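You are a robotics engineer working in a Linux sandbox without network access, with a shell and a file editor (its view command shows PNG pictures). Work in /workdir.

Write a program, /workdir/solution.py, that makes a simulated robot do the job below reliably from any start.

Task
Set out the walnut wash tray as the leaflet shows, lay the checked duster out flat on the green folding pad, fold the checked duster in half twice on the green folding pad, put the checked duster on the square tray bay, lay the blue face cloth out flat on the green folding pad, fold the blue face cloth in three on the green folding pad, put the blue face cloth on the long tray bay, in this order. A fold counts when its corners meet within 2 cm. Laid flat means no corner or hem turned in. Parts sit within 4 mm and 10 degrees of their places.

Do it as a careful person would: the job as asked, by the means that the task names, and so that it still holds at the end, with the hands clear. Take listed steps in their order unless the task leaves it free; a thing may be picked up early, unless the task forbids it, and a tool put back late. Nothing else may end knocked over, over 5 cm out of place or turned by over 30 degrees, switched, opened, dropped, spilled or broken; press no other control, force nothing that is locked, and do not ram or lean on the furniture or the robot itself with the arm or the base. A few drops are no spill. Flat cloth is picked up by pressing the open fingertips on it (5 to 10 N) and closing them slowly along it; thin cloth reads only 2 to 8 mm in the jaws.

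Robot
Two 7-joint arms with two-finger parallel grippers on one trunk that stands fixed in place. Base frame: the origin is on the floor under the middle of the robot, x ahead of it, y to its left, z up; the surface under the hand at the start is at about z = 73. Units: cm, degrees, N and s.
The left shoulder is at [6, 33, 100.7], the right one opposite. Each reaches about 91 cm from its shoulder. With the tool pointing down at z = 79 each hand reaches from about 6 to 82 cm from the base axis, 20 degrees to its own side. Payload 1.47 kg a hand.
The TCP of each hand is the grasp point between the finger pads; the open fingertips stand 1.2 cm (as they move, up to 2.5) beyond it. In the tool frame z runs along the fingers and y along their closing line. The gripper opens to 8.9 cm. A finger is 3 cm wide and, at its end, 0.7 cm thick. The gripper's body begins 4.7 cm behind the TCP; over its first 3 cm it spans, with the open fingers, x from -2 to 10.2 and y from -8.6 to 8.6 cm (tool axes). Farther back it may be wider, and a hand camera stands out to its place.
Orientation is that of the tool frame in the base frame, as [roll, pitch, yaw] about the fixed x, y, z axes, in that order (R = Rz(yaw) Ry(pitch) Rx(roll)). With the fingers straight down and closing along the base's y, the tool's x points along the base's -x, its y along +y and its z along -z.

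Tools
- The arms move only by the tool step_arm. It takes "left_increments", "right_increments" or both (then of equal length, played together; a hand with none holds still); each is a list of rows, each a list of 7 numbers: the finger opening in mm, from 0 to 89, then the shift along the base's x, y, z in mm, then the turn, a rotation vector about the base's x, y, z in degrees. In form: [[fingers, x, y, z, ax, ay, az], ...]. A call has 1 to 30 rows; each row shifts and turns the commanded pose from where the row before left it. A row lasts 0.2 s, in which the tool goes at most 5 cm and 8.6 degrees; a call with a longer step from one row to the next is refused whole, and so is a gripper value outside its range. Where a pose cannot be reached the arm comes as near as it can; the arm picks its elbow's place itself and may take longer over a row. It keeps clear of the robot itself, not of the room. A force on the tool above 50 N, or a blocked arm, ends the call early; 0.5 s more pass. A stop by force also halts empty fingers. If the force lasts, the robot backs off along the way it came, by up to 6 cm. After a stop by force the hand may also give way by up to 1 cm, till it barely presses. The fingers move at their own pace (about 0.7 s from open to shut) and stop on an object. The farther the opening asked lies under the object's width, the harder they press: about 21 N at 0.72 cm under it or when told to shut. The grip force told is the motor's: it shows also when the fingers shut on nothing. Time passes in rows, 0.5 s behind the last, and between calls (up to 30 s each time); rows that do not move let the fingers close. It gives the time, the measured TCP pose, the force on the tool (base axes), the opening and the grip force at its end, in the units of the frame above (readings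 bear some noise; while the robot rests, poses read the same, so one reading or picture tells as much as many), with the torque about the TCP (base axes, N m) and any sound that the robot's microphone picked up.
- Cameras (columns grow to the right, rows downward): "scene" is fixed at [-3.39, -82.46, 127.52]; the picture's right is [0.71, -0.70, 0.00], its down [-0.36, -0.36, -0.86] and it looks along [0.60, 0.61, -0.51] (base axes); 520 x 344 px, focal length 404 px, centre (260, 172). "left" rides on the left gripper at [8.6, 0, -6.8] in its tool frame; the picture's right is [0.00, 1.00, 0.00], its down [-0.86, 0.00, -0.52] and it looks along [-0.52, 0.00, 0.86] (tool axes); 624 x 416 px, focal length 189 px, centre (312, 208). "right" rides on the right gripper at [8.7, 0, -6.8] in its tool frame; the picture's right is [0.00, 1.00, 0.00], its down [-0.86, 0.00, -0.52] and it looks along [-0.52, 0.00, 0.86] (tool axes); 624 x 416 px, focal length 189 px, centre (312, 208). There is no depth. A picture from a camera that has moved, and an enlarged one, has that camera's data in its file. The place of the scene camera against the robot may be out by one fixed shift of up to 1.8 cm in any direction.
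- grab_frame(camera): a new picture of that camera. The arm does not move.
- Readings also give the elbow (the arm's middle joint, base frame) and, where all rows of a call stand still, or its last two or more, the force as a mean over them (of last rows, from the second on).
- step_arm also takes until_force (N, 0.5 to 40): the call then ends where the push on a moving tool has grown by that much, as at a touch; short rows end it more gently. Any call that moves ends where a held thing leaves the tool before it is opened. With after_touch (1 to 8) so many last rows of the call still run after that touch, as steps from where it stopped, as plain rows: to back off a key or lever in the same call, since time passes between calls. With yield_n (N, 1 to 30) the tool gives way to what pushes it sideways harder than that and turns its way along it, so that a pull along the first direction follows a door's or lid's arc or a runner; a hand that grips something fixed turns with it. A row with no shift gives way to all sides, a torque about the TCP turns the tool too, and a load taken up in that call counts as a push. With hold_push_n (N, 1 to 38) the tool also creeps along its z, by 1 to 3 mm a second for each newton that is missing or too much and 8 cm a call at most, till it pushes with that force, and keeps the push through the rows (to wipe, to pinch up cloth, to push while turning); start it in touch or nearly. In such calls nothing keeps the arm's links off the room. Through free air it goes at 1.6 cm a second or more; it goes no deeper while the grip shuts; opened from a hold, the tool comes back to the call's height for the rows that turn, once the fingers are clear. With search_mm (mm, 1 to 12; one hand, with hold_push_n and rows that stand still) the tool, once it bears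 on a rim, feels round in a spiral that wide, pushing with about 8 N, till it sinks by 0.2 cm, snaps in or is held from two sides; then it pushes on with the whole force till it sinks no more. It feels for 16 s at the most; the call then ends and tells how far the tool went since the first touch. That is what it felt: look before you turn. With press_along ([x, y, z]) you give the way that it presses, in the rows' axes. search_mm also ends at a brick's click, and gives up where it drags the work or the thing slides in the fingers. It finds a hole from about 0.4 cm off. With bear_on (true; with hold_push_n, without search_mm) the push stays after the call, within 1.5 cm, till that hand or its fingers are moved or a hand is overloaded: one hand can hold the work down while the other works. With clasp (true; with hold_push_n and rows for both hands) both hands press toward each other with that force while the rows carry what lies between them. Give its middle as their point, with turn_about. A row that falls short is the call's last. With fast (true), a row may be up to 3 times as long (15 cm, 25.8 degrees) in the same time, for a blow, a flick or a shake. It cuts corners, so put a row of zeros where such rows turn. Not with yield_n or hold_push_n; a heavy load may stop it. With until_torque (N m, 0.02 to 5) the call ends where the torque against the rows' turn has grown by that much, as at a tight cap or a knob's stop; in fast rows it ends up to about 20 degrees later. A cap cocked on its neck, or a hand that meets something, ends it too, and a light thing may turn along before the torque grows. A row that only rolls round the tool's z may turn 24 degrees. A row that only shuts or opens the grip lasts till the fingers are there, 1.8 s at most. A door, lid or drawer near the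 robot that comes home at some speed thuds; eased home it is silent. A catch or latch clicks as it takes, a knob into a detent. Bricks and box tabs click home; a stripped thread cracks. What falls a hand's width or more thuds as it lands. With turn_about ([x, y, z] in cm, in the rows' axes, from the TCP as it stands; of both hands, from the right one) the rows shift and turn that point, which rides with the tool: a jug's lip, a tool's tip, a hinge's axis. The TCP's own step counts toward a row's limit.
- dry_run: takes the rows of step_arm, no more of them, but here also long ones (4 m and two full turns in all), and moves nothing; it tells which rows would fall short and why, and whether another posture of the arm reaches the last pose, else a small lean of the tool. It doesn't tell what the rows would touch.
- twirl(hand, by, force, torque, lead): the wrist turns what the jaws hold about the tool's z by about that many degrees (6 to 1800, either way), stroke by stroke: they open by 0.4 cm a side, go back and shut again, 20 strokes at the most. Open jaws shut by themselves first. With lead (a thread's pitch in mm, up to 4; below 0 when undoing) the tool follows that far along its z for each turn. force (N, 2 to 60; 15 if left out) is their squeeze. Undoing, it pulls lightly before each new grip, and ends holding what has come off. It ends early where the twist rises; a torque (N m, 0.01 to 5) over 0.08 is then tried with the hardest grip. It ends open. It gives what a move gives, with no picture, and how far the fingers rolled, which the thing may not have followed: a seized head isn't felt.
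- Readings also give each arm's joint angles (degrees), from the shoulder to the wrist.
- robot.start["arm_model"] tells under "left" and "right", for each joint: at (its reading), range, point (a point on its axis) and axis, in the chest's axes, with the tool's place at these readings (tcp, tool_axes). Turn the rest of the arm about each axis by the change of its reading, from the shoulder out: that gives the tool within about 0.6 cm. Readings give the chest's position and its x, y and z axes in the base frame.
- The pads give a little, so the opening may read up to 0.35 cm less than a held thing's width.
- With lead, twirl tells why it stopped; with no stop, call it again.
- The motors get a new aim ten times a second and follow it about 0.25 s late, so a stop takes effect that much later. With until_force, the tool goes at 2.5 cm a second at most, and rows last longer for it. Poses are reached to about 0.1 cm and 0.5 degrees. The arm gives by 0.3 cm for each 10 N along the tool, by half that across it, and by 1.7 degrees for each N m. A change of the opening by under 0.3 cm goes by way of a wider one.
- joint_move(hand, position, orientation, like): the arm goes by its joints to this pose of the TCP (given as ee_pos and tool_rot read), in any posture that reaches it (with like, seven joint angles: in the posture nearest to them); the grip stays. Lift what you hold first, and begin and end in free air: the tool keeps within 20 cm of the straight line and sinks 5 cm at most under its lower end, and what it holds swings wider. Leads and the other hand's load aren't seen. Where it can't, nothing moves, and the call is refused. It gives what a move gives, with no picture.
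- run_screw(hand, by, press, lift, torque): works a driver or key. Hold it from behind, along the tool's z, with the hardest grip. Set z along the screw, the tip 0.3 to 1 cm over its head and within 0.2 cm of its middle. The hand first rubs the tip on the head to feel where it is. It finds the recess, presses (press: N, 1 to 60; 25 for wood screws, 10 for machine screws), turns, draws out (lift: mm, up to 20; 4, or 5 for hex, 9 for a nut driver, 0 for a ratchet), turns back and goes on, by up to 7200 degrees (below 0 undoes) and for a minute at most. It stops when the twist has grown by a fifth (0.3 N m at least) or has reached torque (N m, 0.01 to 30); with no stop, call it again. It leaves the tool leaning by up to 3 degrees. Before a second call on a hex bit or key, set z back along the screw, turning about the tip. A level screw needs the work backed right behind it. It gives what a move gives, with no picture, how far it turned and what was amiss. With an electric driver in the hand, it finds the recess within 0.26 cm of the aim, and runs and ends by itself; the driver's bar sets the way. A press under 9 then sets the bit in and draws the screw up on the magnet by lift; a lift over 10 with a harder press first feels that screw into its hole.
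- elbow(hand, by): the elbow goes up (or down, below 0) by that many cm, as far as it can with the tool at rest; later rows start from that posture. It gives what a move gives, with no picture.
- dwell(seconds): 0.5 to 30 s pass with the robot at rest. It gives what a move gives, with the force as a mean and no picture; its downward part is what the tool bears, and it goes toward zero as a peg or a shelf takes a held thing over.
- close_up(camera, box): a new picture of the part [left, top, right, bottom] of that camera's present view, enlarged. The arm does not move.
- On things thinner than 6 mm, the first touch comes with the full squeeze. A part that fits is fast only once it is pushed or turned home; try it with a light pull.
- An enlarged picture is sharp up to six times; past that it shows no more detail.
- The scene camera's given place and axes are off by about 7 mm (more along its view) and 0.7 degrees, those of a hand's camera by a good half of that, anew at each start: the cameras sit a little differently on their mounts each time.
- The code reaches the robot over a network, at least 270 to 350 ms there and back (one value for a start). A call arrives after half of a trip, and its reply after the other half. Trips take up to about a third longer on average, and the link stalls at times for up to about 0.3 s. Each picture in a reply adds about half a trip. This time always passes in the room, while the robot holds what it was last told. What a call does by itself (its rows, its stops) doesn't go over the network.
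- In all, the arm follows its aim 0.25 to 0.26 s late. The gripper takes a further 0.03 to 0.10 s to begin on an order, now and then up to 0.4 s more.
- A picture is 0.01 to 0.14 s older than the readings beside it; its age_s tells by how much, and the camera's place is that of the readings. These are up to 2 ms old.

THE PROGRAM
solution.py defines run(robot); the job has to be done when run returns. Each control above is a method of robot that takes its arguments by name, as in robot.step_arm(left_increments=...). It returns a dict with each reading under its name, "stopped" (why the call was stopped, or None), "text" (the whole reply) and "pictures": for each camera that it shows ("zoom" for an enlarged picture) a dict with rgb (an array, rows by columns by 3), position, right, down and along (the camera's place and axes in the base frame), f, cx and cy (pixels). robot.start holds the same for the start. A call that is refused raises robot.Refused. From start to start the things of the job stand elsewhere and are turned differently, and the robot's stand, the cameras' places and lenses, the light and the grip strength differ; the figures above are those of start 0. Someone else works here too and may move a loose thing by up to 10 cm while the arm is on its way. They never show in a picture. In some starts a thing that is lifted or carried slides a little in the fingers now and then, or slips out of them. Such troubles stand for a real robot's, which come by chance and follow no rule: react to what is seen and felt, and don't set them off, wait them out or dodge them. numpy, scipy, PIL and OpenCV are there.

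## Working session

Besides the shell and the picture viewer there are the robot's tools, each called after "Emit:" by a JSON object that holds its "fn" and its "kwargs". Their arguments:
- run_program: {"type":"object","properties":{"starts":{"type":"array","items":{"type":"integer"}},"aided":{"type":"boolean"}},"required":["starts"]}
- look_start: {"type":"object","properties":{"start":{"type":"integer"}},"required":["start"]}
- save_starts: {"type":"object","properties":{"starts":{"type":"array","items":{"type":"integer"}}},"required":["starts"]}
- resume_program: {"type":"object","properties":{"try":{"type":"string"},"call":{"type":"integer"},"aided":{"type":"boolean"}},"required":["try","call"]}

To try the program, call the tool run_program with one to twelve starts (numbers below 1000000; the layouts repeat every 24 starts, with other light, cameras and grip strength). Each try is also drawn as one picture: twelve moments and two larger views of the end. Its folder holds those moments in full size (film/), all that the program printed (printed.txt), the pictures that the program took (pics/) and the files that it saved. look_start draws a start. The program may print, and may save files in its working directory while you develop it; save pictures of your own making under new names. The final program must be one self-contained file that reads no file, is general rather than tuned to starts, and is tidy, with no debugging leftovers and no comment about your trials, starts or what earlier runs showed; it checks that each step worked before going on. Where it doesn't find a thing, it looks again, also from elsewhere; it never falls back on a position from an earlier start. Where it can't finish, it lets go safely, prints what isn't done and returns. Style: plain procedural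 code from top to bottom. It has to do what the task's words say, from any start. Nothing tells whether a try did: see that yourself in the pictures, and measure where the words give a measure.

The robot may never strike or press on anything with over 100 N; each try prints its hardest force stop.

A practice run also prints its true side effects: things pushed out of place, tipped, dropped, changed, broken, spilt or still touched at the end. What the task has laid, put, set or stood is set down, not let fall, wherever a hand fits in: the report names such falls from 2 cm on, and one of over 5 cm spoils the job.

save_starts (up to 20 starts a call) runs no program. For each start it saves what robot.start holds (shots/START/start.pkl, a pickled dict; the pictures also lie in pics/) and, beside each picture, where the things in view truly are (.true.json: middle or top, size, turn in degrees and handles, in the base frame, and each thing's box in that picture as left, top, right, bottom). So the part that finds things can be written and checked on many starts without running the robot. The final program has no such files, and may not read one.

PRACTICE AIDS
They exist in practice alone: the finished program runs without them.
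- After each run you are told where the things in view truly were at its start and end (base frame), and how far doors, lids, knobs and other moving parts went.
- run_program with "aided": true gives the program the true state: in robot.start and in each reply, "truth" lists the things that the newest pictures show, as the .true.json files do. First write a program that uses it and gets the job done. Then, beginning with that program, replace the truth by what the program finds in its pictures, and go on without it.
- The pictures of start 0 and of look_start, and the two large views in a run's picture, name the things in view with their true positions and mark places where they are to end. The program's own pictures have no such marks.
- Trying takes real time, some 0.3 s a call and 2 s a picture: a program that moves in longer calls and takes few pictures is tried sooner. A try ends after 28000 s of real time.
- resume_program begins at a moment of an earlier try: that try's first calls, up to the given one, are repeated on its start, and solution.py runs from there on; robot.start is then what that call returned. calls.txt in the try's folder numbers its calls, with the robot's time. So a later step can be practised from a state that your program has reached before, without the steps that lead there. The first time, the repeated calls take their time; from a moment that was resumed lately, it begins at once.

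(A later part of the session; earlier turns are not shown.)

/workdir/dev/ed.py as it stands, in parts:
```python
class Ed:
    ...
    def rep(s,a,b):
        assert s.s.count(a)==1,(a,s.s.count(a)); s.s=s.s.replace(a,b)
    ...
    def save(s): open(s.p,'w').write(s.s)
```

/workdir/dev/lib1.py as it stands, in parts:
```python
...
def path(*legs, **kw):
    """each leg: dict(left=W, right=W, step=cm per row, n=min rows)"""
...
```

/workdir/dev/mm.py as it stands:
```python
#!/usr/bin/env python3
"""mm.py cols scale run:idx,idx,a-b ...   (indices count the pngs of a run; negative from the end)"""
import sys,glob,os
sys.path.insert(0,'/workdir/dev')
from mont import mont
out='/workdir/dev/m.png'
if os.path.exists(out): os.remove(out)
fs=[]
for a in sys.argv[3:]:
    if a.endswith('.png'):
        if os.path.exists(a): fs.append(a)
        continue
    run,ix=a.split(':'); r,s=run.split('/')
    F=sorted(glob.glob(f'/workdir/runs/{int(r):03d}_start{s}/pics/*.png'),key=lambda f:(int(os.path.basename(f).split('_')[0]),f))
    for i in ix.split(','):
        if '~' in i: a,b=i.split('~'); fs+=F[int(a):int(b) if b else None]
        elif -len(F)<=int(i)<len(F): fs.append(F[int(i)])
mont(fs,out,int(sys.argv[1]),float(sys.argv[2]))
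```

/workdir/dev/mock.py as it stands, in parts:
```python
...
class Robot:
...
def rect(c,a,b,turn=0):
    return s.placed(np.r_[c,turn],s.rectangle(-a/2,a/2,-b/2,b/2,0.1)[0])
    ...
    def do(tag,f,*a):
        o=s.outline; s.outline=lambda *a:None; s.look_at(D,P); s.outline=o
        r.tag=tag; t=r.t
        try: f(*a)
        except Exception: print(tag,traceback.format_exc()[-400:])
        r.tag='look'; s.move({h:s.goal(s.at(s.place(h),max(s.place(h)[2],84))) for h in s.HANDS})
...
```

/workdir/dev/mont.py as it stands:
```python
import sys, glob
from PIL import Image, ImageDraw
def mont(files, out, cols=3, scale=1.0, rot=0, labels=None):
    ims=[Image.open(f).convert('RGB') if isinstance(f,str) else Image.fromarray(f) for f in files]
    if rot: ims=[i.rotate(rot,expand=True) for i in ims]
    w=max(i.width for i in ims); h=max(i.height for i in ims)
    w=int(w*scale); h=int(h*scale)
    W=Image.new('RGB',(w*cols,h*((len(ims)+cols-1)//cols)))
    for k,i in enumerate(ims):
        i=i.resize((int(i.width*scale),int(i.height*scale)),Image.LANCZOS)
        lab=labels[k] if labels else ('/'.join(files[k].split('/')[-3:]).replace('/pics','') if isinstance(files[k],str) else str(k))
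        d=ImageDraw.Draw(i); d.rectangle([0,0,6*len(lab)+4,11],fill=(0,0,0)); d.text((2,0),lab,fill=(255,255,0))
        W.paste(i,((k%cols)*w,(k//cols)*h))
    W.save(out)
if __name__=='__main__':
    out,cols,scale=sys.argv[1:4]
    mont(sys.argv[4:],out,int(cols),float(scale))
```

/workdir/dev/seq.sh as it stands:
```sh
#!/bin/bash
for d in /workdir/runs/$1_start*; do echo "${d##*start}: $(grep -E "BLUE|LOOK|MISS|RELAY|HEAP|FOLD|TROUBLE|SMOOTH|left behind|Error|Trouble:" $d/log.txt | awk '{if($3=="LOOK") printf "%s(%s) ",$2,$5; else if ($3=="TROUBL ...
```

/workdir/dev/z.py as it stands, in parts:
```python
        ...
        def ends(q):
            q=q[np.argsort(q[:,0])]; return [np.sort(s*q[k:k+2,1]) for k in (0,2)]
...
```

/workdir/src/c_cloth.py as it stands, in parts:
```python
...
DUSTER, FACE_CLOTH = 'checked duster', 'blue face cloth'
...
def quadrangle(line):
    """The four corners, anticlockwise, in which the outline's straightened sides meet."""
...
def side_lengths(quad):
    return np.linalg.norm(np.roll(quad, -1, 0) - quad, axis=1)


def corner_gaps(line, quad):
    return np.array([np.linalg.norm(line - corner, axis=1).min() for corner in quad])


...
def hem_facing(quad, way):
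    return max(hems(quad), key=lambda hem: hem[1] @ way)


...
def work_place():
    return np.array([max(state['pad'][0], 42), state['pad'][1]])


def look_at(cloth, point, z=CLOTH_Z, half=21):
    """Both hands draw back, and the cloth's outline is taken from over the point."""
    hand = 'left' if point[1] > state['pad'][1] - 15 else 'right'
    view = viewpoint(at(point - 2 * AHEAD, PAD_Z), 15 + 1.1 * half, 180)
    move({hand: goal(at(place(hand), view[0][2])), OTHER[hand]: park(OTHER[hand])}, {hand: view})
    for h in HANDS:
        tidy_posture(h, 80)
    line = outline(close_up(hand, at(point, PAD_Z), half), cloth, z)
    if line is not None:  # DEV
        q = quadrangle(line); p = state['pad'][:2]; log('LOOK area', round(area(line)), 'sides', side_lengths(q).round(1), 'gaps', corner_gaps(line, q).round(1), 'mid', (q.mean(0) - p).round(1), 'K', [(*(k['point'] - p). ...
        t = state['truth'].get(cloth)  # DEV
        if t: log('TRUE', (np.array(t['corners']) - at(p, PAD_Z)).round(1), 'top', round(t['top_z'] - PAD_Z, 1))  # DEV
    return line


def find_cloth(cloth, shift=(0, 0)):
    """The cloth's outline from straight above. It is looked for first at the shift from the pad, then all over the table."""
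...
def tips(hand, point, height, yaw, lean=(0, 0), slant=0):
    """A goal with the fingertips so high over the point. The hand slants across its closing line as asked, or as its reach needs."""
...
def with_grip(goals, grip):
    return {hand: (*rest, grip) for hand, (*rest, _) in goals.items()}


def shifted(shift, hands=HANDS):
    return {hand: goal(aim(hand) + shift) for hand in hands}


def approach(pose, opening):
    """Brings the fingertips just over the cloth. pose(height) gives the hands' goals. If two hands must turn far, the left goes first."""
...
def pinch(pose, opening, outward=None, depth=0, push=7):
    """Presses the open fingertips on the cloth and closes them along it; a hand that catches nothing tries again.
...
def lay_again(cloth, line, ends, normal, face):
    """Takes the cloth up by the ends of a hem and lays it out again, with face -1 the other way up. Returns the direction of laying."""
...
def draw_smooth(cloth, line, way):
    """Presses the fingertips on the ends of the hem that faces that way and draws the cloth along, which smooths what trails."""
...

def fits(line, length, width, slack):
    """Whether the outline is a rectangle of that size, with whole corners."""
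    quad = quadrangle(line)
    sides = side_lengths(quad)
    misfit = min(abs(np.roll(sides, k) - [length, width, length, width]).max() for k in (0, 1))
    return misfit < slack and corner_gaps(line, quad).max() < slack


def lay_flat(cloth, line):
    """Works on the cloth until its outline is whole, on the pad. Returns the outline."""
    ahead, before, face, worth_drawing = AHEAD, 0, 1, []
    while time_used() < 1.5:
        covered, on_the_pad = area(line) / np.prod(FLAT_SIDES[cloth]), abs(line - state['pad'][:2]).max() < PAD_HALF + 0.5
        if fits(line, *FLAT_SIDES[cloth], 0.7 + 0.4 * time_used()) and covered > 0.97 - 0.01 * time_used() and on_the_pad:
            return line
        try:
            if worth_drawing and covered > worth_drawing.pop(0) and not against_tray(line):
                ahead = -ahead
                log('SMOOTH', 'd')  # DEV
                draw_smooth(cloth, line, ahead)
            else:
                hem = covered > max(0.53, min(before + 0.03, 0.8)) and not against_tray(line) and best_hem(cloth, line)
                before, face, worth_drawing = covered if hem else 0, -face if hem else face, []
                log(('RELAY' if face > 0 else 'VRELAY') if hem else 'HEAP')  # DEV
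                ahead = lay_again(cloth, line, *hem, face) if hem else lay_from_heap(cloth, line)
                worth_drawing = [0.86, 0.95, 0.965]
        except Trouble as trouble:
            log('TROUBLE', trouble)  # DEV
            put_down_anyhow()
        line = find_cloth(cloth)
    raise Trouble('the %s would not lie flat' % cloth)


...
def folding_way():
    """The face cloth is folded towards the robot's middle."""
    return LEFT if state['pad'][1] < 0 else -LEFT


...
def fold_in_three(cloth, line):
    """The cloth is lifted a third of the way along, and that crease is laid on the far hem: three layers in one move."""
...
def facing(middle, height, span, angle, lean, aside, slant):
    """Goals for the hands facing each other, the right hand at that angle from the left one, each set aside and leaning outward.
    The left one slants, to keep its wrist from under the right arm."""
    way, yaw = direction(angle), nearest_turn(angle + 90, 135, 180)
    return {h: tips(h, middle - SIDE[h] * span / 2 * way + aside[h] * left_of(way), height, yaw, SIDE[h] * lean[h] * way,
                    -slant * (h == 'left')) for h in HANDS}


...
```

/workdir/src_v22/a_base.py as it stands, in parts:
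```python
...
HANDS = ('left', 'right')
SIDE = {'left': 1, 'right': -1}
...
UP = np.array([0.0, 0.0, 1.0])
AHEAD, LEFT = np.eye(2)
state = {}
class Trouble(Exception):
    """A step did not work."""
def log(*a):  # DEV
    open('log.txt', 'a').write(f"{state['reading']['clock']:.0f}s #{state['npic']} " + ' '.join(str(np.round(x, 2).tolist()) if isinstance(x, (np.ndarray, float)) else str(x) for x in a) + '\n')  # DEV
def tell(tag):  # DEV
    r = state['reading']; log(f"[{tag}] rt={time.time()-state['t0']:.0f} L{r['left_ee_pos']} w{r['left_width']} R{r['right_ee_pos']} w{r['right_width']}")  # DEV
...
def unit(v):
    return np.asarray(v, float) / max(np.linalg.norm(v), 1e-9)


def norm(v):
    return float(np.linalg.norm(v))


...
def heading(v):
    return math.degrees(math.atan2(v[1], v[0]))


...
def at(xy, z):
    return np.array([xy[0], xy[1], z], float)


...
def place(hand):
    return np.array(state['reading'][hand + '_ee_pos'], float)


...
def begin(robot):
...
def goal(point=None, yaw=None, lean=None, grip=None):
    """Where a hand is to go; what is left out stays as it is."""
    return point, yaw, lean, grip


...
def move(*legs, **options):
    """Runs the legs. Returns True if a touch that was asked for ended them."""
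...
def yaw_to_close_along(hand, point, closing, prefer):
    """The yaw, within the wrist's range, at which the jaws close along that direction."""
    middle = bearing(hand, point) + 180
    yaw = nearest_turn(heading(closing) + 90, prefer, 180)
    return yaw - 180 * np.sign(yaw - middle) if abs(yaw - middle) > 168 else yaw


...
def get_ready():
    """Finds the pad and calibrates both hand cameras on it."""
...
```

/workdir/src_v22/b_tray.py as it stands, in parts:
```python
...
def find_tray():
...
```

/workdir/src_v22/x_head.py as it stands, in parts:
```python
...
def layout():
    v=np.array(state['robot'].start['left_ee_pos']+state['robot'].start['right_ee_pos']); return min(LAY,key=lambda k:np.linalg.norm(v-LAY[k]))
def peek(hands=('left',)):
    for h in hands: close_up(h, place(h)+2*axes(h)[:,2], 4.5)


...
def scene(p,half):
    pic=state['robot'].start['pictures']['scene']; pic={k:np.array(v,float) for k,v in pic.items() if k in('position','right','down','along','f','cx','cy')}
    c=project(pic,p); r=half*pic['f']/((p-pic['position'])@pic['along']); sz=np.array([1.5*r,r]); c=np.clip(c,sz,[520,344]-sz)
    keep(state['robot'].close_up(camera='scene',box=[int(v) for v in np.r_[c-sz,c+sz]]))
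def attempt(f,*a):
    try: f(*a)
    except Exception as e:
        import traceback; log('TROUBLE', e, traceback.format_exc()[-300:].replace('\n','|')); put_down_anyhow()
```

View /workdir/dev/m.png

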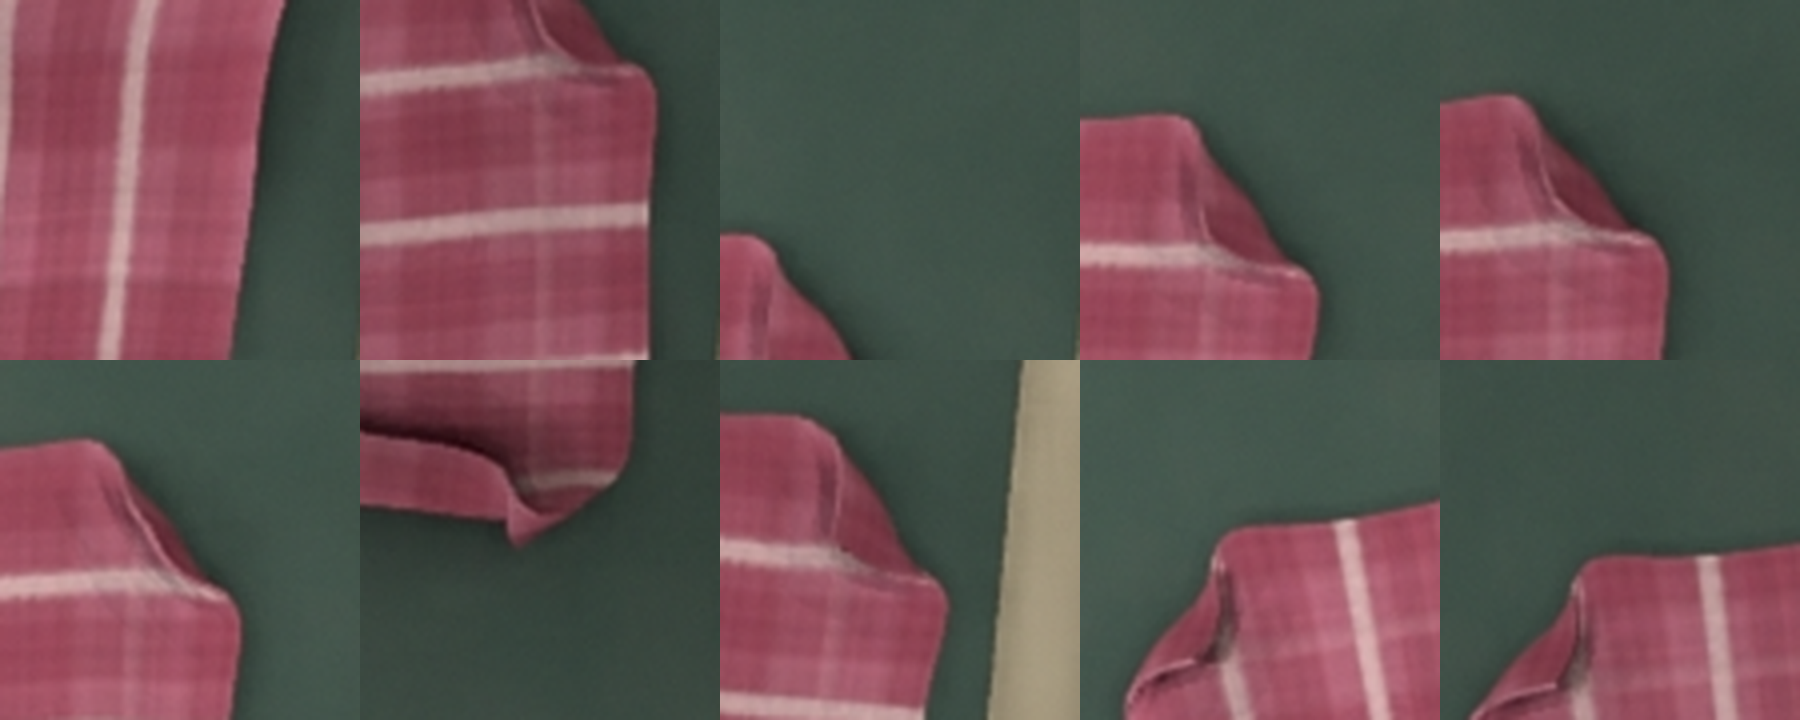

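```bash
cd /workdir; for s in 247 246 250 256 262 243; do echo == $s; grep "LOOK\|HEAP\|RELAY\|TROUBLE\|apex\|tip \|FOLD\|PUT\|taut\|MISS" runs/026_start$s/log.txt | awk '/HEAP/{p=1} p' | sed -e 's/ sides.*//' -e 's/rt=[0-9]* //' | python3 -c "
import sys,re
o=''
for l in sys.stdin:
    l=l.strip(); t,n,r=l.split(' ',2)
    if r.startswith('HEAP'): o+='\n'+t+' H'
    elif r.startswith('tip'): o+=' '+r.split()[-1][:4]
    elif r.startswith('apex'): o+=' '+n+r[4:].replace(' ','')
    elif r.startswith('[taut]'):
        y=re.findall(r'\[[\d.]+, (-?[\d.]+)',r); o+=' span%.0f'%(float(y[0])-float(y[1]))
    elif r.startswith('LOOK'): o+=' ='+r.split()[-1]+n
    else: o+=' '+r[:28]
print(o)"; done
```

```text
== 247

690s H 28.0 33.2 #71[(2,6,96,0.7,17),(-8,14,154,5.4,5),(-13,18,82,1.0,3),(-17,10,105,2.9,8),(-14,-19,31,6.0,35)] span23 =446#72 VRELAY span23 =734#73 =759#74 =763#75 =748#76 RELAY span24 =608#77
914s H 30.6 30.9 #84[(1,5,119,2.2,17),(-7,11,152,8.8,6),(-13,17,62,3.2,3),(-15,-17,93,1.3,32),(-10,-17,84,3.7,32)] span37 #85[(-13,-17,124,2.6,36),(2,-1,104,1.7,25),(1,4,140,5.1,19),(-16,8,156,7.8,11),(-16,-17,86,1.1,36)] span27 =584#86 VRELAY span22 =591#87
1076s H 30.6 30.8 #94[(4,3,129,2.5,20),(-13,16,69,1.5,2),(-14,-18,55,5.1,33)] MISS ['right'] span21 =572#95 RELAY span24 =698#96 =762#97 =770#98 FOLD checked duster =203#99 FOLDED -0.35 =195#104 PUT -0.58 -1.06 0.0 =131#106
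1367s H 24.9 26.9 28.5 #116[(-13,-14,135,4.5,28),(3,1,89,0.5,20),(-13,15,46,3.0,2),(-16,9,149,6.5,6),(-17,-15,74,3.2,29)] MISS ['right'] span22 =280#117
1508s H 27.1 29.2 #124[(-14,-15,100,1.4,30),(4,1,91,0.6,20),(-13,15,53,2.2,1),(-15,9,146,5.9,6),(-17,-14,98,1.7,29)] span21 =268#125
1614s H 28.0 28.3 28.0 #135[(1,-1,111,3.2,19),(1,4,97,1.3,16),(-13,15,47,2.9,2),(-16,9,144,6.5,6),(-16,-14,100,2.4,28),(-13,-15,100,2.0,28)] span19 =283#136
1734s H 26.1 28.5 #143[(-12,-15,115,3.5,28),(3,3,92,0.9,19),(-13,15,55,2.4,2),(-15,9,153,6.0,6),(-14,-15,101,2.4,28)] span20 =278#144
1844s H 25.8 28.7 #151[(5,0,83,1.0,22),(-13,14,57,2.2,2),(-15,9,149,6.4,6),(-17,-14,101,2.0,28),(-14,-15,99,1.6,29)] span21 =565#152 =630#153 FOLD blue face cloth =215#156 FOLDED -0.26 =199#161 PUT -0.04 -1.64 0.0
== 246

640s H 26.7 33.2 #71[(-8,-16,101,4.1,32),(6,3,147,6.0,19),(-10,-16,105,1.5,32)] span24 =561#72 VRELAY span22 =630#73 RELAY span24 =689#74 =745#75 FOLD checked duster =201#76 FOLDED -0.74 =197#81 PUT -0.66 -1.79 0.0 =135#83
951s H 17.8 21.2 19.6 24.8 #96[(-8,-14,62,2.6,26),(8,-3,90,0.4,21),(-12,-13,95,1.7,26)] span22 =593#97 =627#98 FOLD blue face cloth =207#101 FOLDED -0.3 =198#106 PUT 0.22 0.25 0.0 =201#108
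1234s H 30.7 27.6 #115[(9,1,85,1.9,21),(-10,18,48,2.8,5),(-8,-16,60,3.1,30)] span21 =287#116
1344s H 29.8 28.3 #123[(7,2,90,0.4,19),(-10,19,22,9.3,6)] span22 =462#124 VRELAY span20 =577#125 =606#126 =602#127 RELAY span22 =585#128 =626#129 FOLD blue face cloth =203#132 FOLDED -0.54 =208#137 PUT 0.2 -0.47 0.0
== 250

810s H 25.9 31.5 #80[(-12,-15,152,5.0,31),(6,-2,139,3.3,25),(-13,15,62,1.7,1),(-16,-16,57,3.8,32)] span26 =678#81 =771#82 =779#83 FOLD checked duster =208#84 FOLDED -0.2 =196#89 PUT -0.44 -1.87 0.0 =140#91
1042s H 19.7 33.0 #98[(4,1,90,0.4,22),(-13,17,50,3.0,1),(-15,9,159,7.5,8),(-14,-17,56,4.5,33)] span24 =295#99
1144s H 26.1 28.4 #106[(3,-3,116,2.0,23),(-7,10,160,7.0,6),(-14,13,91,2.2,2),(-18,-13,120,2.6,27),(-16,-15,90,1.1,29)] span23 =529#107 VRELAY span23 =604#108 =619#109 FOLD blue face cloth =232#112 FOLDED 0.19 =232#114
1340s H 25.5 31.1 #121[(-12,-14,112,3.1,29),(7,1,93,0.7,24),(-14,14,57,4.1,2),(-15,-13,80,2.3,28)] span23 =510#122 VRELAY span21 =619#123 =623#124 FOLD blue face cloth =207#127 FOLDED -0.42 =188#132 PUT 0.27 -1.64 0.0 TROUBLE the green shampoo bo TROUBLE the green shampoo bo TROUBLE the green shampoo bo TROUBLE the green shampoo bo TROUBLE the green shampoo bo TROUBLE the green shampoo bo TROUBLE the green shampoo bo TROUBLE the green shampoo bo TROUBLE the green shampoo bo TROUBLE the green shampoo bo
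== 256

695s H MISS ['left'] 31.9 32.1 #73[(9,-3,125,3.2,24),(7,7,92,0.5,17),(-10,23,17,9.2,8),(-9,-17,51,5.2,33)] span17 =599#74 VRELAY span23 =640#75 RELAY MISS ['right'] span25 =694#76 =747#77 =735#78 VRELAY MISS ['right'] span25 =762#79 FOLD checked duster =202#80 FOLDED -0.44 =198#87 PUT -0.28 -1.62 0.0 =142#89
1095s H 23.9 31.1 #96[(7,-2,94,1.2,23),(6,3,112,3.6,18),(-10,19,53,3.4,5),(-11,-15,100,2.2,30),(-9,-17,92,1.8,32)] span27 =582#97 =623#98 FOLD blue face cloth =210#101 FOLDED -0.22 =203#106 PUT 0.31 -1.38 0.0 =208#108
1327s H 26.0 29.7 #115[(8,-2,98,0.9,22),(-9,16,37,3.8,2),(-8,-15,74,4.5,29)] span23 =513#116 VRELAY span22 =505#117
1465s H 31.0 29.0 #124[(7,0,132,4.3,20),(-9,18,54,2.6,4),(-10,13,147,5.8,3),(-7,-16,63,4.4,30)] span21 =293#125
1571s H 27.4 27.9 #132[(-7,-19,46,5.2,32),(9,2,106,2.0,20),(-9,17,55,2.2,4)] span23 =586#133 =601#134 RELAY span22 =591#135 =614#136 FOLD blue face cloth =206#139 FOLDED -0.78 =203#144 PUT 1.6 -1.61 0.0 =209#146
1847s H 29.7 28.5 #153[(-4,-12,159,6.6,26),(8,-3,114,3.7,22),(7,2,133,5.8,18),(-10,17,53,2.8,4),(-10,-14,71,3.7,28)] span25 =572#154 =616#155 FOLD blue face cloth =204#158 FOLDED -0.44 =266#163 PUT 7.29 2.74 0.0
== 262

613s H 26.5 33.5 #71[(-11,-15,76,2.0,32),(5,1,147,4.4,22),(4,5,131,3.0,20),(-14,20,37,3.4,4),(-16,8,104,2.8,9),(-15,-13,107,2.3,30)] span22 =556#72 VRELAY span25 =715#73 =765#74 FOLD checked duster =206#75 FOLDED 0.0 =206#77
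832s H 19.3 24.6 32.4 #87[(-12,-17,157,9.0,32),(3,-5,90,0.4,26),(3,1,89,1.0,21),(-13,18,55,2.4,2),(-15,9,157,7.0,7),(-16,-17,113,3.1,33),(-13,-18,105,2.6,33)] span24 =326#88
965s H 31.6 32.8 #95[(6,-1,94,0.6,25),(-13,17,52,2.5,1),(-14,-18,55,5.1,35)] span25 =630#96 VRELAY span24 =220#97
1111s H 33.1 31.4 #104[(-11,-15,88,3.7,31),(2,7,118,3.5,16),(-13,15,75,2.1,2),(-18,11,76,3.1,7),(-13,-15,114,4.0,30)] span34 #105[(2,0,117,3.8,23),(-13,18,47,3.5,1),(-15,9,154,6.9,9),(-17,-18,38,5.6,36)] MISS ['right'] span23 =568#106 RELAY MISS ['left'] TROUBLE the left hand did no =548#107
1278s H 30.3 32.7 #114[(4,1,95,1.6,22),(-14,16,35,4.2,2),(-16,9,143,6.2,8),(-13,-14,157,5.1,30),(-12,-18,39,6.1,33)] span24 =643#115 VRELAY span25 =724#116 =765#117 FOLD checked duster =201#118 FOLDED -0.73 =192#123 PUT -0.43 -1.85 0.0 =146#125
1532s H 19.4 23.5 TROUBLE the cloth is not in  =122#132
1613s H 16.4 27.5 #139[(4,-3,89,0.7,23),(-13,13,61,2.7,1),(-15,9,142,5.9,5),(-14,-15,80,2.2,29)] span23 =553#140 =613#141 =629#142 =632#143 FOLD blue face cloth =223#146 FOLDED -0.07 =204#151 PUT -0.01 -1.08 0.0
== 243

628s H 28.8 31.3 #71[(-13,-16,99,3.3,32),(9,1,97,0.8,25),(-13,18,59,2.1,3),(-15,-16,67,4.0,32)] span25 =643#72 VRELAY span26 =736#73 =762#74 =746#75 =763#76 RELAY span25 =717#77 =768#78 =777#79 FOLD checked duster =207#80 FOLDED -0.69 =191#85 PUT -0.39 -2.15 0.0 =134#87
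978s H 21.7 25.6 23.3 29.0 #100[(6,-1,89,0.5,24),(-13,14,66,3.6,2),(-15,9,149,6.7,6),(-16,-14,65,2.9,29)] span23 =498#101 VRELAY span22 =599#102 =605#103 =608#104 RELAY span22 =584#105 =621#106 =615#107 =627#108 FOLD blue face cloth =205#111 FOLDED -0.24 =173#116 PUT 2.45 -1.23 0.0 =178#118
1356s H 29.4 28.5 #125[(3,1,93,0.6,20),(-14,14,61,3.2,2),(-15,-16,86,2.2,30),(-12,-17,84,2.3,30)] MISS ['right'] span22 =529#126 VRELAY span22 =558#127 =608#128 =620#129 FOLD blue face cloth =220#132 FOLDED 0.01 =195#139 PUT 0.56 -1.94 0.0 =200#141
1639s H 20.7 28.6 #148[(-11,-15,91,2.2,29),(0,-5,88,0.5,23),(1,6,96,0.7,15),(-13,14,43,3.1,1),(-16,8,152,7.1,7),(-17,-14,93,0.5,28)] span22 =547#149 =600#150 VRELAY span22 =594#151 =599#152 RELAY span23 =592#153 =597#154 VRELAY span23 =605#155 =601#156 RELAY span23 =608#157 =607#158 =631#159 FOLD blue face cloth =219#162 FOLDED -0.4 =180#167 PUT 1.05 -1.63 0.0
```

```bash
cd /workdir; python3 dev/mm.py 4 0.72 026/247:115,116,123,124,134,135,142,143 026/246:114,115 026/250:97,98 026/256:123,124 026/262:86,87
```

```text
(no output)
```

View /workdir/dev/m.png

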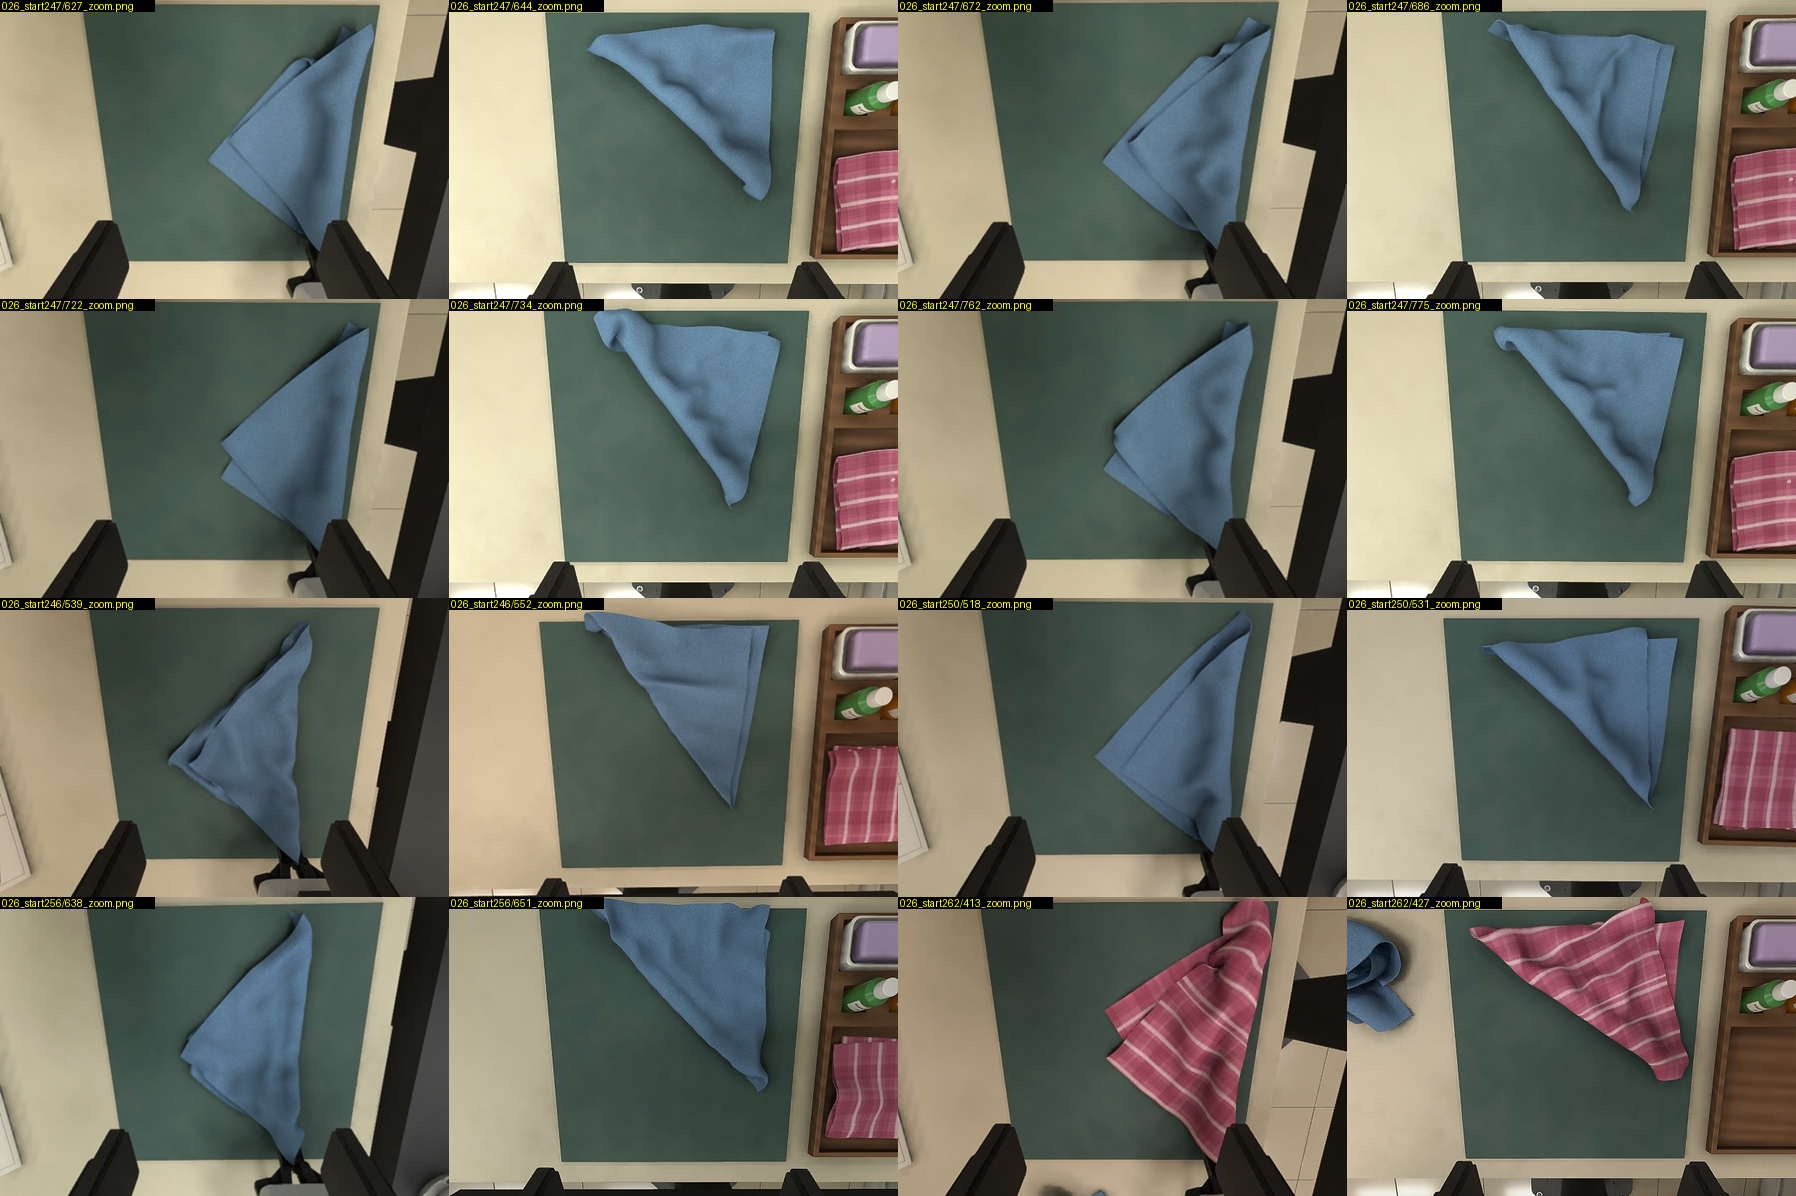

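```bash
cd /workdir; cat > dev/apex.py <<'E'
import glob,re
rows=[]
for f in sorted(glob.glob('/workdir/runs/02[2-9]_start*/log.txt')+glob.glob('/workdir/runs/03*_start*/log.txt')):
    st=None
    for l in open(f):
        if ' apex ' in l: st=dict(f=f.split('/')[-2],n=l.split()[1],w=[])
        elif st is not None and '[pinched]' in l: st['w'].append(float(l.split('w')[-1]))
        elif st is not None and '[taut]' in l: st['t']=float(l.split('w')[-1]); y=re.findall(r'\[[\d.]+, (-?[\d.]+)',l); st['span']=round(float(y[0])-float(y[1]))
        elif st is not None and 'LOOK' in l:
            if 't' in st: st['a']=int(l.split()[4]); rows.append(st)
            st=None
        elif 'TROUBLE' in l: st=None
rows.sort(key=lambda r:r['t'])
print(' '.join(f"{r['w'][-1]:.2f}/{r['t']:.2f}:{r['a']}{'*' if r['a']<350 else ''}" for r in rows)); print(len(rows), sum(r['a']<350 for r in rows))
E
python3 dev/apex.py
```

```text
0.13/0.09:612 0.55/0.16:545 0.18/0.18:599 0.69/0.19:253* 0.19/0.19:522 0.82/0.20:268* 0.40/0.20:538 0.50/0.20:611 0.21/0.21:500 0.22/0.21:561 0.22/0.22:337* 0.22/0.22:547 0.23/0.23:555 0.54/0.23:609 0.23/0.23:501 0.23/0.23:557 0.52/0.23:431 0.23/0.23:666 0.23/0.23:643 0.23/0.23:547 0.23/0.23:565 0.23/0.23:295* 0.36/0.23:586 0.23/0.23:572 0.24/0.24:479 0.24/0.24:515 0.24/0.24:284* 0.28/0.24:555 0.24/0.24:511 0.68/0.24:260* 0.24/0.24:498 0.24/0.24:568 0.24/0.24:584 0.24/0.24:647 0.24/0.24:556 0.38/0.25:569 0.72/0.25:264* 0.25/0.25:457 0.52/0.25:524 0.25/0.25:666 0.25/0.25:523 0.46/0.25:572 0.31/0.25:643 0.43/0.26:523 0.53/0.26:411 0.41/0.26:544 0.26/0.26:506 0.53/0.26:385 0.26/0.26:663 0.48/0.26:268* 0.26/0.26:510 0.23/0.26:582 0.32/0.27:513 0.27/0.27:279* 0.27/0.27:457 0.27/0.27:521 0.27/0.27:568 0.31/0.28:498 0.28/0.28:589 0.28/0.28:476 0.28/0.28:593 0.28/0.28:462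 0.28/0.28:446 0.29/0.29:646 0.35/0.29:284* 0.29/0.29:621 0.29/0.29:630 0.30/0.30:529 0.30/0.30:678 0.30/0.30:553 0.31/0.31:446 0.31/0.31:326* 0.37/0.32:532 0.67/0.32:298* 0.34/0.32:287* 0.48/0.32:283* 0.44/0.33:575 0.36/0.33:525 0.33/0.33:293* 0.34/0.34:343* 0.58/0.35:285* 0.86/0.35:309* 0.46/0.35:529 0.72/0.35:513 1.12/0.36:168* 1.01/0.37:499 0.39/0.39:376 0.44/0.40:278* 0.56/0.53:280* 0.77/0.65:137* 1.00/0.91:502 1.10/1.09:532
92 22
```

```bash
cd /workdir; cp -r src src_v23; cat dev/ed.py; cat dev/build.sh; cat dev/mock.py | head -80
```

```text
class Ed:
    def __init__(s,p): s.p='/workdir/src/'+p; s.s=open(s.p).read()
    def rep(s,a,b):
        assert s.s.count(a)==1,(a,s.s.count(a)); s.s=s.s.replace(a,b)
    def fn(s,name,new):
        """replace a whole top-level function"""
        i=s.s.index('def '+name+'('); j=s.s.find('\n\n\n',i); j=len(s.s.rstrip('\n')) if j<0 else j
        if new: s.s=s.s[:i]+new.strip('\n')+s.s[j:]
        else: s.s=s.s[:i]+s.s[j+3:]
    def save(s): open(s.p,'w').write(s.s)
cd /workdir; cat src/a_base.py src/b_tray.py src/c_cloth.py src/d_job.py src/y_dev.py > solution.py; python3 dev/undef.py
import sys,pickle,numpy as np,os,traceback
sys.path.insert(0,'/workdir'); os.chdir('/tmp')
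import solution as s
from scipy.spatial.transform import Rotation as R
s.log=lambda *a:print("   ",*a) if "short of" in str(a[0]) and a[1] else 0; s.tell=lambda *a:0; s.tidy_posture=lambda *a:0; s.peek=s.view=lambda *a:0
class Robot:
    class Refused(Exception): pass
    def __init__(r):
        r.start=pickle.load(open('/workdir/shots/0/start.pkl','rb')); r.r={k:v for k,v in r.start.items() if k not in('pictures','truth')}; r.notes={}; r.t=0
    def note(r,k,v,worst=max):
        key=(r.tag,k); r.notes[key]=worst(r.notes.get(key,v),v)
    def step_arm(r,left_increments=None,right_increments=None,**o):
        rows={'left':left_increments,'right':right_increments}; n=len(left_increments or right_increments); assert 0<n<=30
        r.r=dict(r.r)
        for i in range(n):
            F={}
            for h in s.HANDS:
                if rows[h]:
                    w=np.array(rows[h][i]); assert np.isfinite(w).all() and np.linalg.norm(w[1:4])<=(150 if o.get('fast') else 50) and np.linalg.norm(w[4:])<=8.6
                    r.r[h+'_ee_pos']=(np.array(r.r[h+'_ee_pos'])+w[1:4]/10).tolist()
                    r.r[h+'_tool_rot']=(R.from_rotvec(w[4:],degrees=True)*R.from_euler('xyz',r.r[h+'_tool_rot'],degrees=True)).as_euler('xyz',degrees=True).tolist()
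                    r.r[h+'_width']=max(w[0]/10,0.2)
                M=R.from_euler('xyz',r.r[h+'_tool_rot'],degrees=True).as_matrix(); p=np.array(r.r[h+'_ee_pos']); F[h]=p,M
                f=M[:,2]; lean=s.unit(f[:2])*np.degrees(np.arccos(min(1,-f[2]))); T=R.from_rotvec([-lean[1],lean[0],0],degrees=True).as_matrix()@M@s.FINGERS_DOWN
                att=np.r_[s.nearest_turn(s.heading(T[:,0]),s.state['attitude'][h][0],360),lean]
                st=s.stretch(h,p,att)
                if st>63.2: r.note(h[0]+'far',round(st,1))
                if st<18.3: r.note(h[0]+'near',round(st,1),min)
                d=abs(s.nearest_turn(att[0]-s.bearing(h,p)-180,0,360))
                if d>170: r.note(h[0]+'wrist',round(d))
                if r.pts is not None:
                    c=s.clearance(p,att,r.r[h+'_width'],r.pts)
                    if c<1.0: r.note(h[0]+'clear',round(c,1),min)
                low=min((p+M@[x,y,z])[2] for x,y,z in ((11,2.5,-6.6),(11,-2.5,-6.6),(-6,2,-8.3),(-6,-2,-8.3),(0,6.5,-3.7),(0,-6.5,-3.7)))
                if low<74.7: r.note(h[0]+'low',round(low,1),min)
                if np.linalg.norm(lean)>48 and p[2]<80: r.note(h[0]+'lean',round(np.linalg.norm(lean)))
                F[h]=p,M,att
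            pl,Ml,_=F['left']; G=np.array([pl+Ml@[x,y,z] for x,y,z in [(x,y,z) for x in(-6,0,11) for y in(-2,2) for z in(-8.3,-12)]+[(x,y,z) for x in(-3.3,3.3) for y in(-5.3,0,5.3) for z in (-4.7,-12,-20)]])
            c=s.clearance(F['right'][0],F['right'][2],r.r['right_width'],G)
            if c<2.5: r.note('hands',(round(float(c),1),F['left'][0].round().tolist(),F['left'][2].round().tolist(),F['right'][0].round().tolist(),F['right'][2].round().tolist()),min)
        r.t+=0.2*n+0.9
        return dict(r.r,text='ok',stopped=None,pictures={})
def rect(c,a,b,turn=0):
    return s.placed(np.r_[c,turn],s.rectangle(-a/2,a/2,-b/2,b/2,0.1)[0])
for P in ((50.5,-11.5),(45.5,-6.5),(40.5,-6.5),(50.5,-1.5),(40.5,8.5),(45.5,3.5),(50.5,8.5)):
    r=Robot(); r.tag='start'; r.pts=None; s.begin(r); P=np.array(P); S=s.state
    S.update(pad=np.r_[P,0],tray=np.r_[P+[0,-36],0],heaps=[],leaflet=np.array([P+[31,-25],P+[31,20]]),flip={'left':0,'right':0})
    S['parts']={k:np.r_[P+[0,-36]+v.place,90] for k,v in s.PARTS.items()}
    s.move({h:s.park(h) for h in s.HANDS}); r.notes={}; r.pts=s.obstacles('tray'); W=s.work_place(); D,B=s.DUSTER,s.FACE_CLOTH
    s.close_up=lambda *a:None; s.picture=lambda h:None
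    def low(h,c,d):
        top=s.place(s.OTHER[h]); s.move({h:s.goal(top+[0,8*s.SIDE[h],-33],s.OUTWARD[h],s.inward(h,70),0)}); return 36
    s.take_lowest_point=low
    def do(tag,f,*a):
        o=s.outline; s.outline=lambda *a:None; s.look_at(D,P); s.outline=o
        r.tag=tag; t=r.t
        try: f(*a)
        except Exception: print(tag,traceback.format_exc()[-400:])
        r.tag='look'; s.move({h:s.goal(s.at(s.place(h),max(s.place(h)[2],84))) for h in s.HANDS})
    e=np.array([max(P[0]-12,33),P[1]]); tri=np.array([e+[0,-18],e+[18,0],e+[0,18]])
    s.outline=lambda *a: np.vstack([np.linspace(p,q,int(10*s.norm(q-p)),endpoint=False) for p,q in zip(tri,np.roll(tri,-1,0))])
    do('heap',s.lay_from_heap,D,rect(P+[-8,26],14,15,20))
    for k in range(4):
        L=rect(W,27,27,8); do('relay%d'%k,s.lay_again,D,L,*s.hems(s.quadrangle(L))[k],(1,-1)[k//2])
    for k in(1,-1): do('drag%d'%k,s.draw_smooth,D,rect(W-[3*k,0],27,27,3),k*s.AHEAD)
    S.update(zflip=180)
    s.cloth_end=lambda h,c,start,ahead:start+9*ahead
    do('book',s.fold_in_four,D,rect(W,28,28,3))
    for k,v in enumerate(((2.5,0.5,0),(3.0,0.7,0))):
        S['sled']=v; do('sled%d'%k,s.draw_into_square_bay,D,rect(np.array([max(P[0]-4,42)-1,P[1]+2]),14,14))
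    do('Z',s.fold_in_three,B,rect(W,26,26,3))
    S['sling']=(4.2,0.2,9,0.9,0); do('slingS',s.sling_into_long_bay,B,rect(W+[2,5.5*(1 if P[1]<0 else -1)],25,8))
    for k,L in enumerate((rect(P+[-6.2,-29.7],14,14),rect(P+[0,-45],25,8))): do('redo%d'%k,s.pick_up_heap,L)
    do('anyhow',s.put_down_anyhow)
    T={}
    for (t,k),v in r.notes.items(): T.setdefault(t,[]).append(f'{k}={v}')
    for t,v in T.items(): print('  ',t,*v)
```

```bash
cd /workdir; cat > /tmp/e.py <<'E'
import sys; sys.path.insert(0,'/workdir/dev')
from ed import Ed
e=Ed('c_cloth.py')
e.rep('''def fits(line, length''','''def turn_out(line):
    """Opens a dog-ear: the shut fingertips press on the cloth behind it, and one stays while the other wipes outward."""
    quad = quadrangle(line)
    gaps = corner_gaps(line, quad)
    corner, inset = quad[gaps.argmax()], min(2 * gaps.max() + 2, 8)
    outward = unit(corner - quad.mean(0))
    spot, hand = corner - inset * outward, 'left' if corner[1] > state['pad'][1] else 'right'
    yaw = yaw_to_close_along(hand, spot, outward, 180 + 20 * SIDE[hand])
    approach(lambda height: {hand: tips(hand, spot, height, yaw, 2 * outward)}, 0)
    peek([hand])  # DEV
    move({**shifted(0, [hand]), 'rows': 4},
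         *[with_grip({hand: tips(hand, spot + gap / 20 * outward, 0.7, yaw, 2 * outward)}, gap) for gap in np.linspace(0, 10 * inset - 5, 14)[1:]],
         {'rows': 2}, hold_push_n=6)
    tell('wiped'); peek([hand])  # DEV
    move(shifted(8 * UP, [hand]))


def fits(line, length''')
e.rep('''    ahead, before, face, worth_drawing = AHEAD, 0, 1, []
''','''    ahead, before, face, worth_drawing, wiped = AHEAD, 0, 1, [], False
''')
e.rep('''        try:
            if worth_drawing and''','''        try:
            wiped = not wiped and covered > 0.95 and on_the_pad and 1 < corner_gaps(line, quadrangle(line)).max() < 3.6
            if wiped:
                log('WIPE')  # DEV
                turn_out(line)
            elif worth_drawing and''')
e.save()
E
python3 /tmp/e.py
cat > src/x_exp12.py <<'E'
VAR=[(5.6,0,0.25,9),(4.2,1.6,0.25,9),(5.6,1.2,0.25,9),(5.6,0,0.1,12)]
def test_sling(line,bite,off,depth,push):
    edges = {h: hem_facing(quadrangle(line), -SIDE[h] * AHEAD) for h in HANDS}
    spots = [ends.mean(0) - bite * normal for ends, normal in edges.values()]
    middle, span, angle = np.mean(spots, 0), norm(spots[1] - spots[0]), heading(spots[1] - spots[0])
    ahead=folding_way(); aside=dict.fromkeys(HANDS,-off*ahead[1]); sag, slack = 0.19 * span + 1.5, 0.88 * span
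    pinch(lambda height: facing(middle, height, span, angle, dict.fromkeys(HANDS, 0), aside, 0), 10*bite+14, {h: normal for h, (_, normal) in edges.items()}, depth, push)
    def pose(p, height, apart, a=angle):
        return facing(p, height, apart, a, {h: 9 + 2.5 * max(16 - apart, 0) for h in HANDS}, aside, 0)
    move({**pose(middle, sag, slack), 'step': 1.2}, {**pose(middle, 13 + sag, slack), 'step': 2.5}, {'rows':2})
    tell('lifted'); scene(at(middle,73.3+8+sag),11)
    end=np.array([work_place()[0],state['pad'][1]])-1*ahead
    move({**pose(end+11*ahead, 12, slack,0), 'step': 2.5}, {**pose(end+3*ahead, sag, 0.95*span,0), 'step': 1.5}, {**pose(end, 1.2, span,0), 'step': 1})
    move({**with_grip(pose(end, 1.5, span + 3,0), 32), 'rows': 5, 'ease': True}, {**pose(end, 5.5, span + 6,0), 'step': 2})
    move({h: goal(place(h) + [0, 12 * SIDE[h], 8]) for h in HANDS})
def crush(line,k):
    quad=quadrangle(line); c=quad.mean(0)
    for hand in HANDS:
        corner=max(quad,key=lambda q:(q-c)@[1,SIDE[hand]]); out=unit(corner-c); inset=(2.6,4.2)[(k+(hand=='left'))%2]; spot=corner-inset*out
        yaw=yaw_to_close_along(hand,spot,out,180+20*SIDE[hand])
        try: pinch(lambda height:{hand:tips(hand,spot,height,yaw)},10*inset+8,{hand:out},0.1,9)
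        except Trouble: pass
        move({hand:tips(hand,spot-1*out,2,yaw,-25*out)},{hand:tips(hand,spot-2.5*out,0.8,yaw,-40*out)})
        move({**shifted(0,[hand]),'rows':3},hold_push_n=15)
        move({hand:goal(grip=14),'rows':3},shifted(2.5*UP,[hand]),{hand:(*tips(hand,spot-0.3*out,3,yaw)[:3],0)})
        move({hand:tips(hand,spot-0.3*out,0.9,yaw)}); move({**shifted(0,[hand]),'rows':5},hold_push_n=28); move(shifted(9*UP,[hand]))
def blue(k):
    cloth=FACE_CLOTH; clock=lambda:state['reading']['clock']; state['begun']=clock()-780
    state['begun']=clock(); globals()['PATIENCE']=400
    line=lay_flat(cloth,find_cloth(cloth,(14,30)))
    if clock()<330:
        log('CRUSH'); crush(line,k); line=find_cloth(cloth)
        hem=hem_facing(quadrangle(line),-AHEAD); log('RELAY'); lay_again(cloth,line,*hem,1); line=find_cloth(cloth)
        log('SMOOTH'); draw_smooth(cloth,line,AHEAD); state['begun']=clock(); globals()['PATIENCE']=130
        line=lay_flat(cloth,find_cloth(cloth))
    log('FOLD'); fold_in_three(cloth,line)
    for j in range(7):
        line=find_cloth(cloth); scene(at(line.mean(0),74),10); q=np.sort(side_lengths(quadrangle(line)))
        if clock()>760 or j==6 or q[0]<6.6 or q[1]>10.6 or q[2]<21.5: break
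        v=VAR[(k+j)%4]; log('SLING',(k+j)%4,v); test_sling(line,*v)
def run(robot):
    begin(robot)
    k=STARTS.index(layout())
    try:
        get_ready(); find_tray(); tell('ready')
        log('BLUE'); attempt(blue,k)
    except Exception as e:
        import traceback; log(traceback.format_exc()[-500:])
    tell('end'); pickle.dump(state['replies'],open('log.pkl','wb'))
STARTS=[8,12,4,5,10,6,2,11,7,15,22,9]
E
python3 - <<'E'
s=open('/workdir/src/c_cloth.py').read()
s=s.replace("    raise Trouble('the %s would not lie flat' % cloth)","    return line")
open('/tmp/c.py','w').write(s)
E
cat src/a_base.py src/b_tray.py /tmp/c.py src/x_head.py src/x_exp12.py > solution.py; python3 dev/undef.py
python3 - <<'E'
s=open('/workdir/dev/mock.py').read()
i=s.index("    do('heap'"); j=s.index("    T={}")
s=s[:i]+'''    s.scene=lambda *a:0
    for k,v in enumerate(s.VAR): do('sl%d'%k,s.test_sling,rect(W+[2,5.5*(1 if P[1]<0 else -1)],25,8),*v)
    for k in range(4):
        L=rect(W,26,26,3); q=s.quadrangle(L); L=L[np.linalg.norm(L-q[k],axis=1)>2.2]; do('wipe%d'%k,s.turn_out,L)
    do('crush',s.crush,rect(W,26,26,3),0)
'''+s[j:]
open('/tmp/mock2.py','w').write(s)
E
python3 /tmp/mock2.py
```

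```text
undefined set()
unused ['set_out_tray', 'fold_in_four', 'draw_into_square_bay', 'sling_into_long_bay'] dups []
   crush llow=74.7 rlow=74.7 hands=(2.2, [60.0, -1.0, 86.0], [138.0, 0.0, 0.0], [62.0, -22.0, 86.0], [228.0, 0.0, -0.0])
   look hands=(2.2, [60.0, -1.0, 86.0], [138.0, 0.0, 0.0], [62.0, -22.0, 86.0], [228.0, 0.0, -0.0])
   crush llow=74.7 rlow=74.7 hands=(2.2, [55.0, 4.0, 86.0], [138.0, 0.0, -0.0], [57.0, -17.0, 86.0], [228.0, -0.0, 0.0])
   look hands=(2.2, [55.0, 4.0, 86.0], [138.0, -0.0, -0.0], [57.0, -17.0, 86.0], [228.0, -0.0, 0.0])
   crush llow=74.7 rlow=74.7 hands=(2.2, [51.0, 4.0, 86.0], [138.0, -0.0, 0.0], [54.0, -17.0, 86.0], [228.0, -0.0, 0.0])
   look hands=(2.2, [51.0, 4.0, 86.0], [138.0, 0.0, 0.0], [54.0, -17.0, 86.0], [228.0, -0.0, 0.0])
   crush llow=74.7 rlow=74.7 hands=(2.2, [60.0, 9.0, 86.0], [138.0, 0.0, -0.0], [62.0, -12.0, 86.0], [228.0, -0.0, 0.0])
   look hands=(2.2, [60.0, 9.0, 86.0], [138.0, -0.0, -0.0], [62.0, -12.0, 86.0], [228.0, -0.0, 0.0])
   crush llow=74.7 rlow=74.7 hands=(2.2, [51.0, 19.0, 86.0], [138.0, -0.0, 0.0], [54.0, -2.0, 86.0], [228.0, 0.0, -0.0])
   look hands=(2.2, [51.0, 19.0, 86.0], [138.0, 0.0, 0.0], [54.0, -2.0, 86.0], [228.0, 0.0, -0.0])
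   crush llow=74.7 rlow=74.7 hands=(2.2, [55.0, 14.0, 86.0], [138.0, 0.0, 0.0], [57.0, -7.0, 86.0], [228.0, 0.0, -0.0])
   look hands=(2.2, [55.0, 14.0, 86.0], [138.0, 0.0, 0.0], [57.0, -7.0, 86.0], [228.0, 0.0, -0.0])
   crush llow=74.7 hands=(2.2, [60.0, 19.0, 86.0], [138.0, 0.0, 0.0], [62.0, -2.0, 86.0], [228.0, 0.0, -0.0])
   look hands=(2.2, [60.0, 19.0, 86.0], [138.0, 0.0, 0.0], [62.0, -2.0, 86.0], [228.0, 0.0, -0.0])
```

```bash
cd /workdir; sed -i 's/hold_push_n=28); move(shifted(9\*UP,\[hand\]))/hold_push_n=28); move(shifted(9*UP,[hand]),{hand:park(hand)})/' src/x_exp12.py; cat src/a_base.py src/b_tray.py /tmp/c.py src/x_head.py src/x_exp12.py > solution.py; python3 /tmp/mock2.py
```

```text
   crush llow=74.7 rlow=74.7
   crush llow=74.7 rlow=74.7
   crush llow=74.7 rlow=74.7
   crush llow=74.7 rlow=74.7
   crush llow=74.7 rlow=74.7
   crush llow=74.7 rlow=74.7
   crush llow=74.7
```

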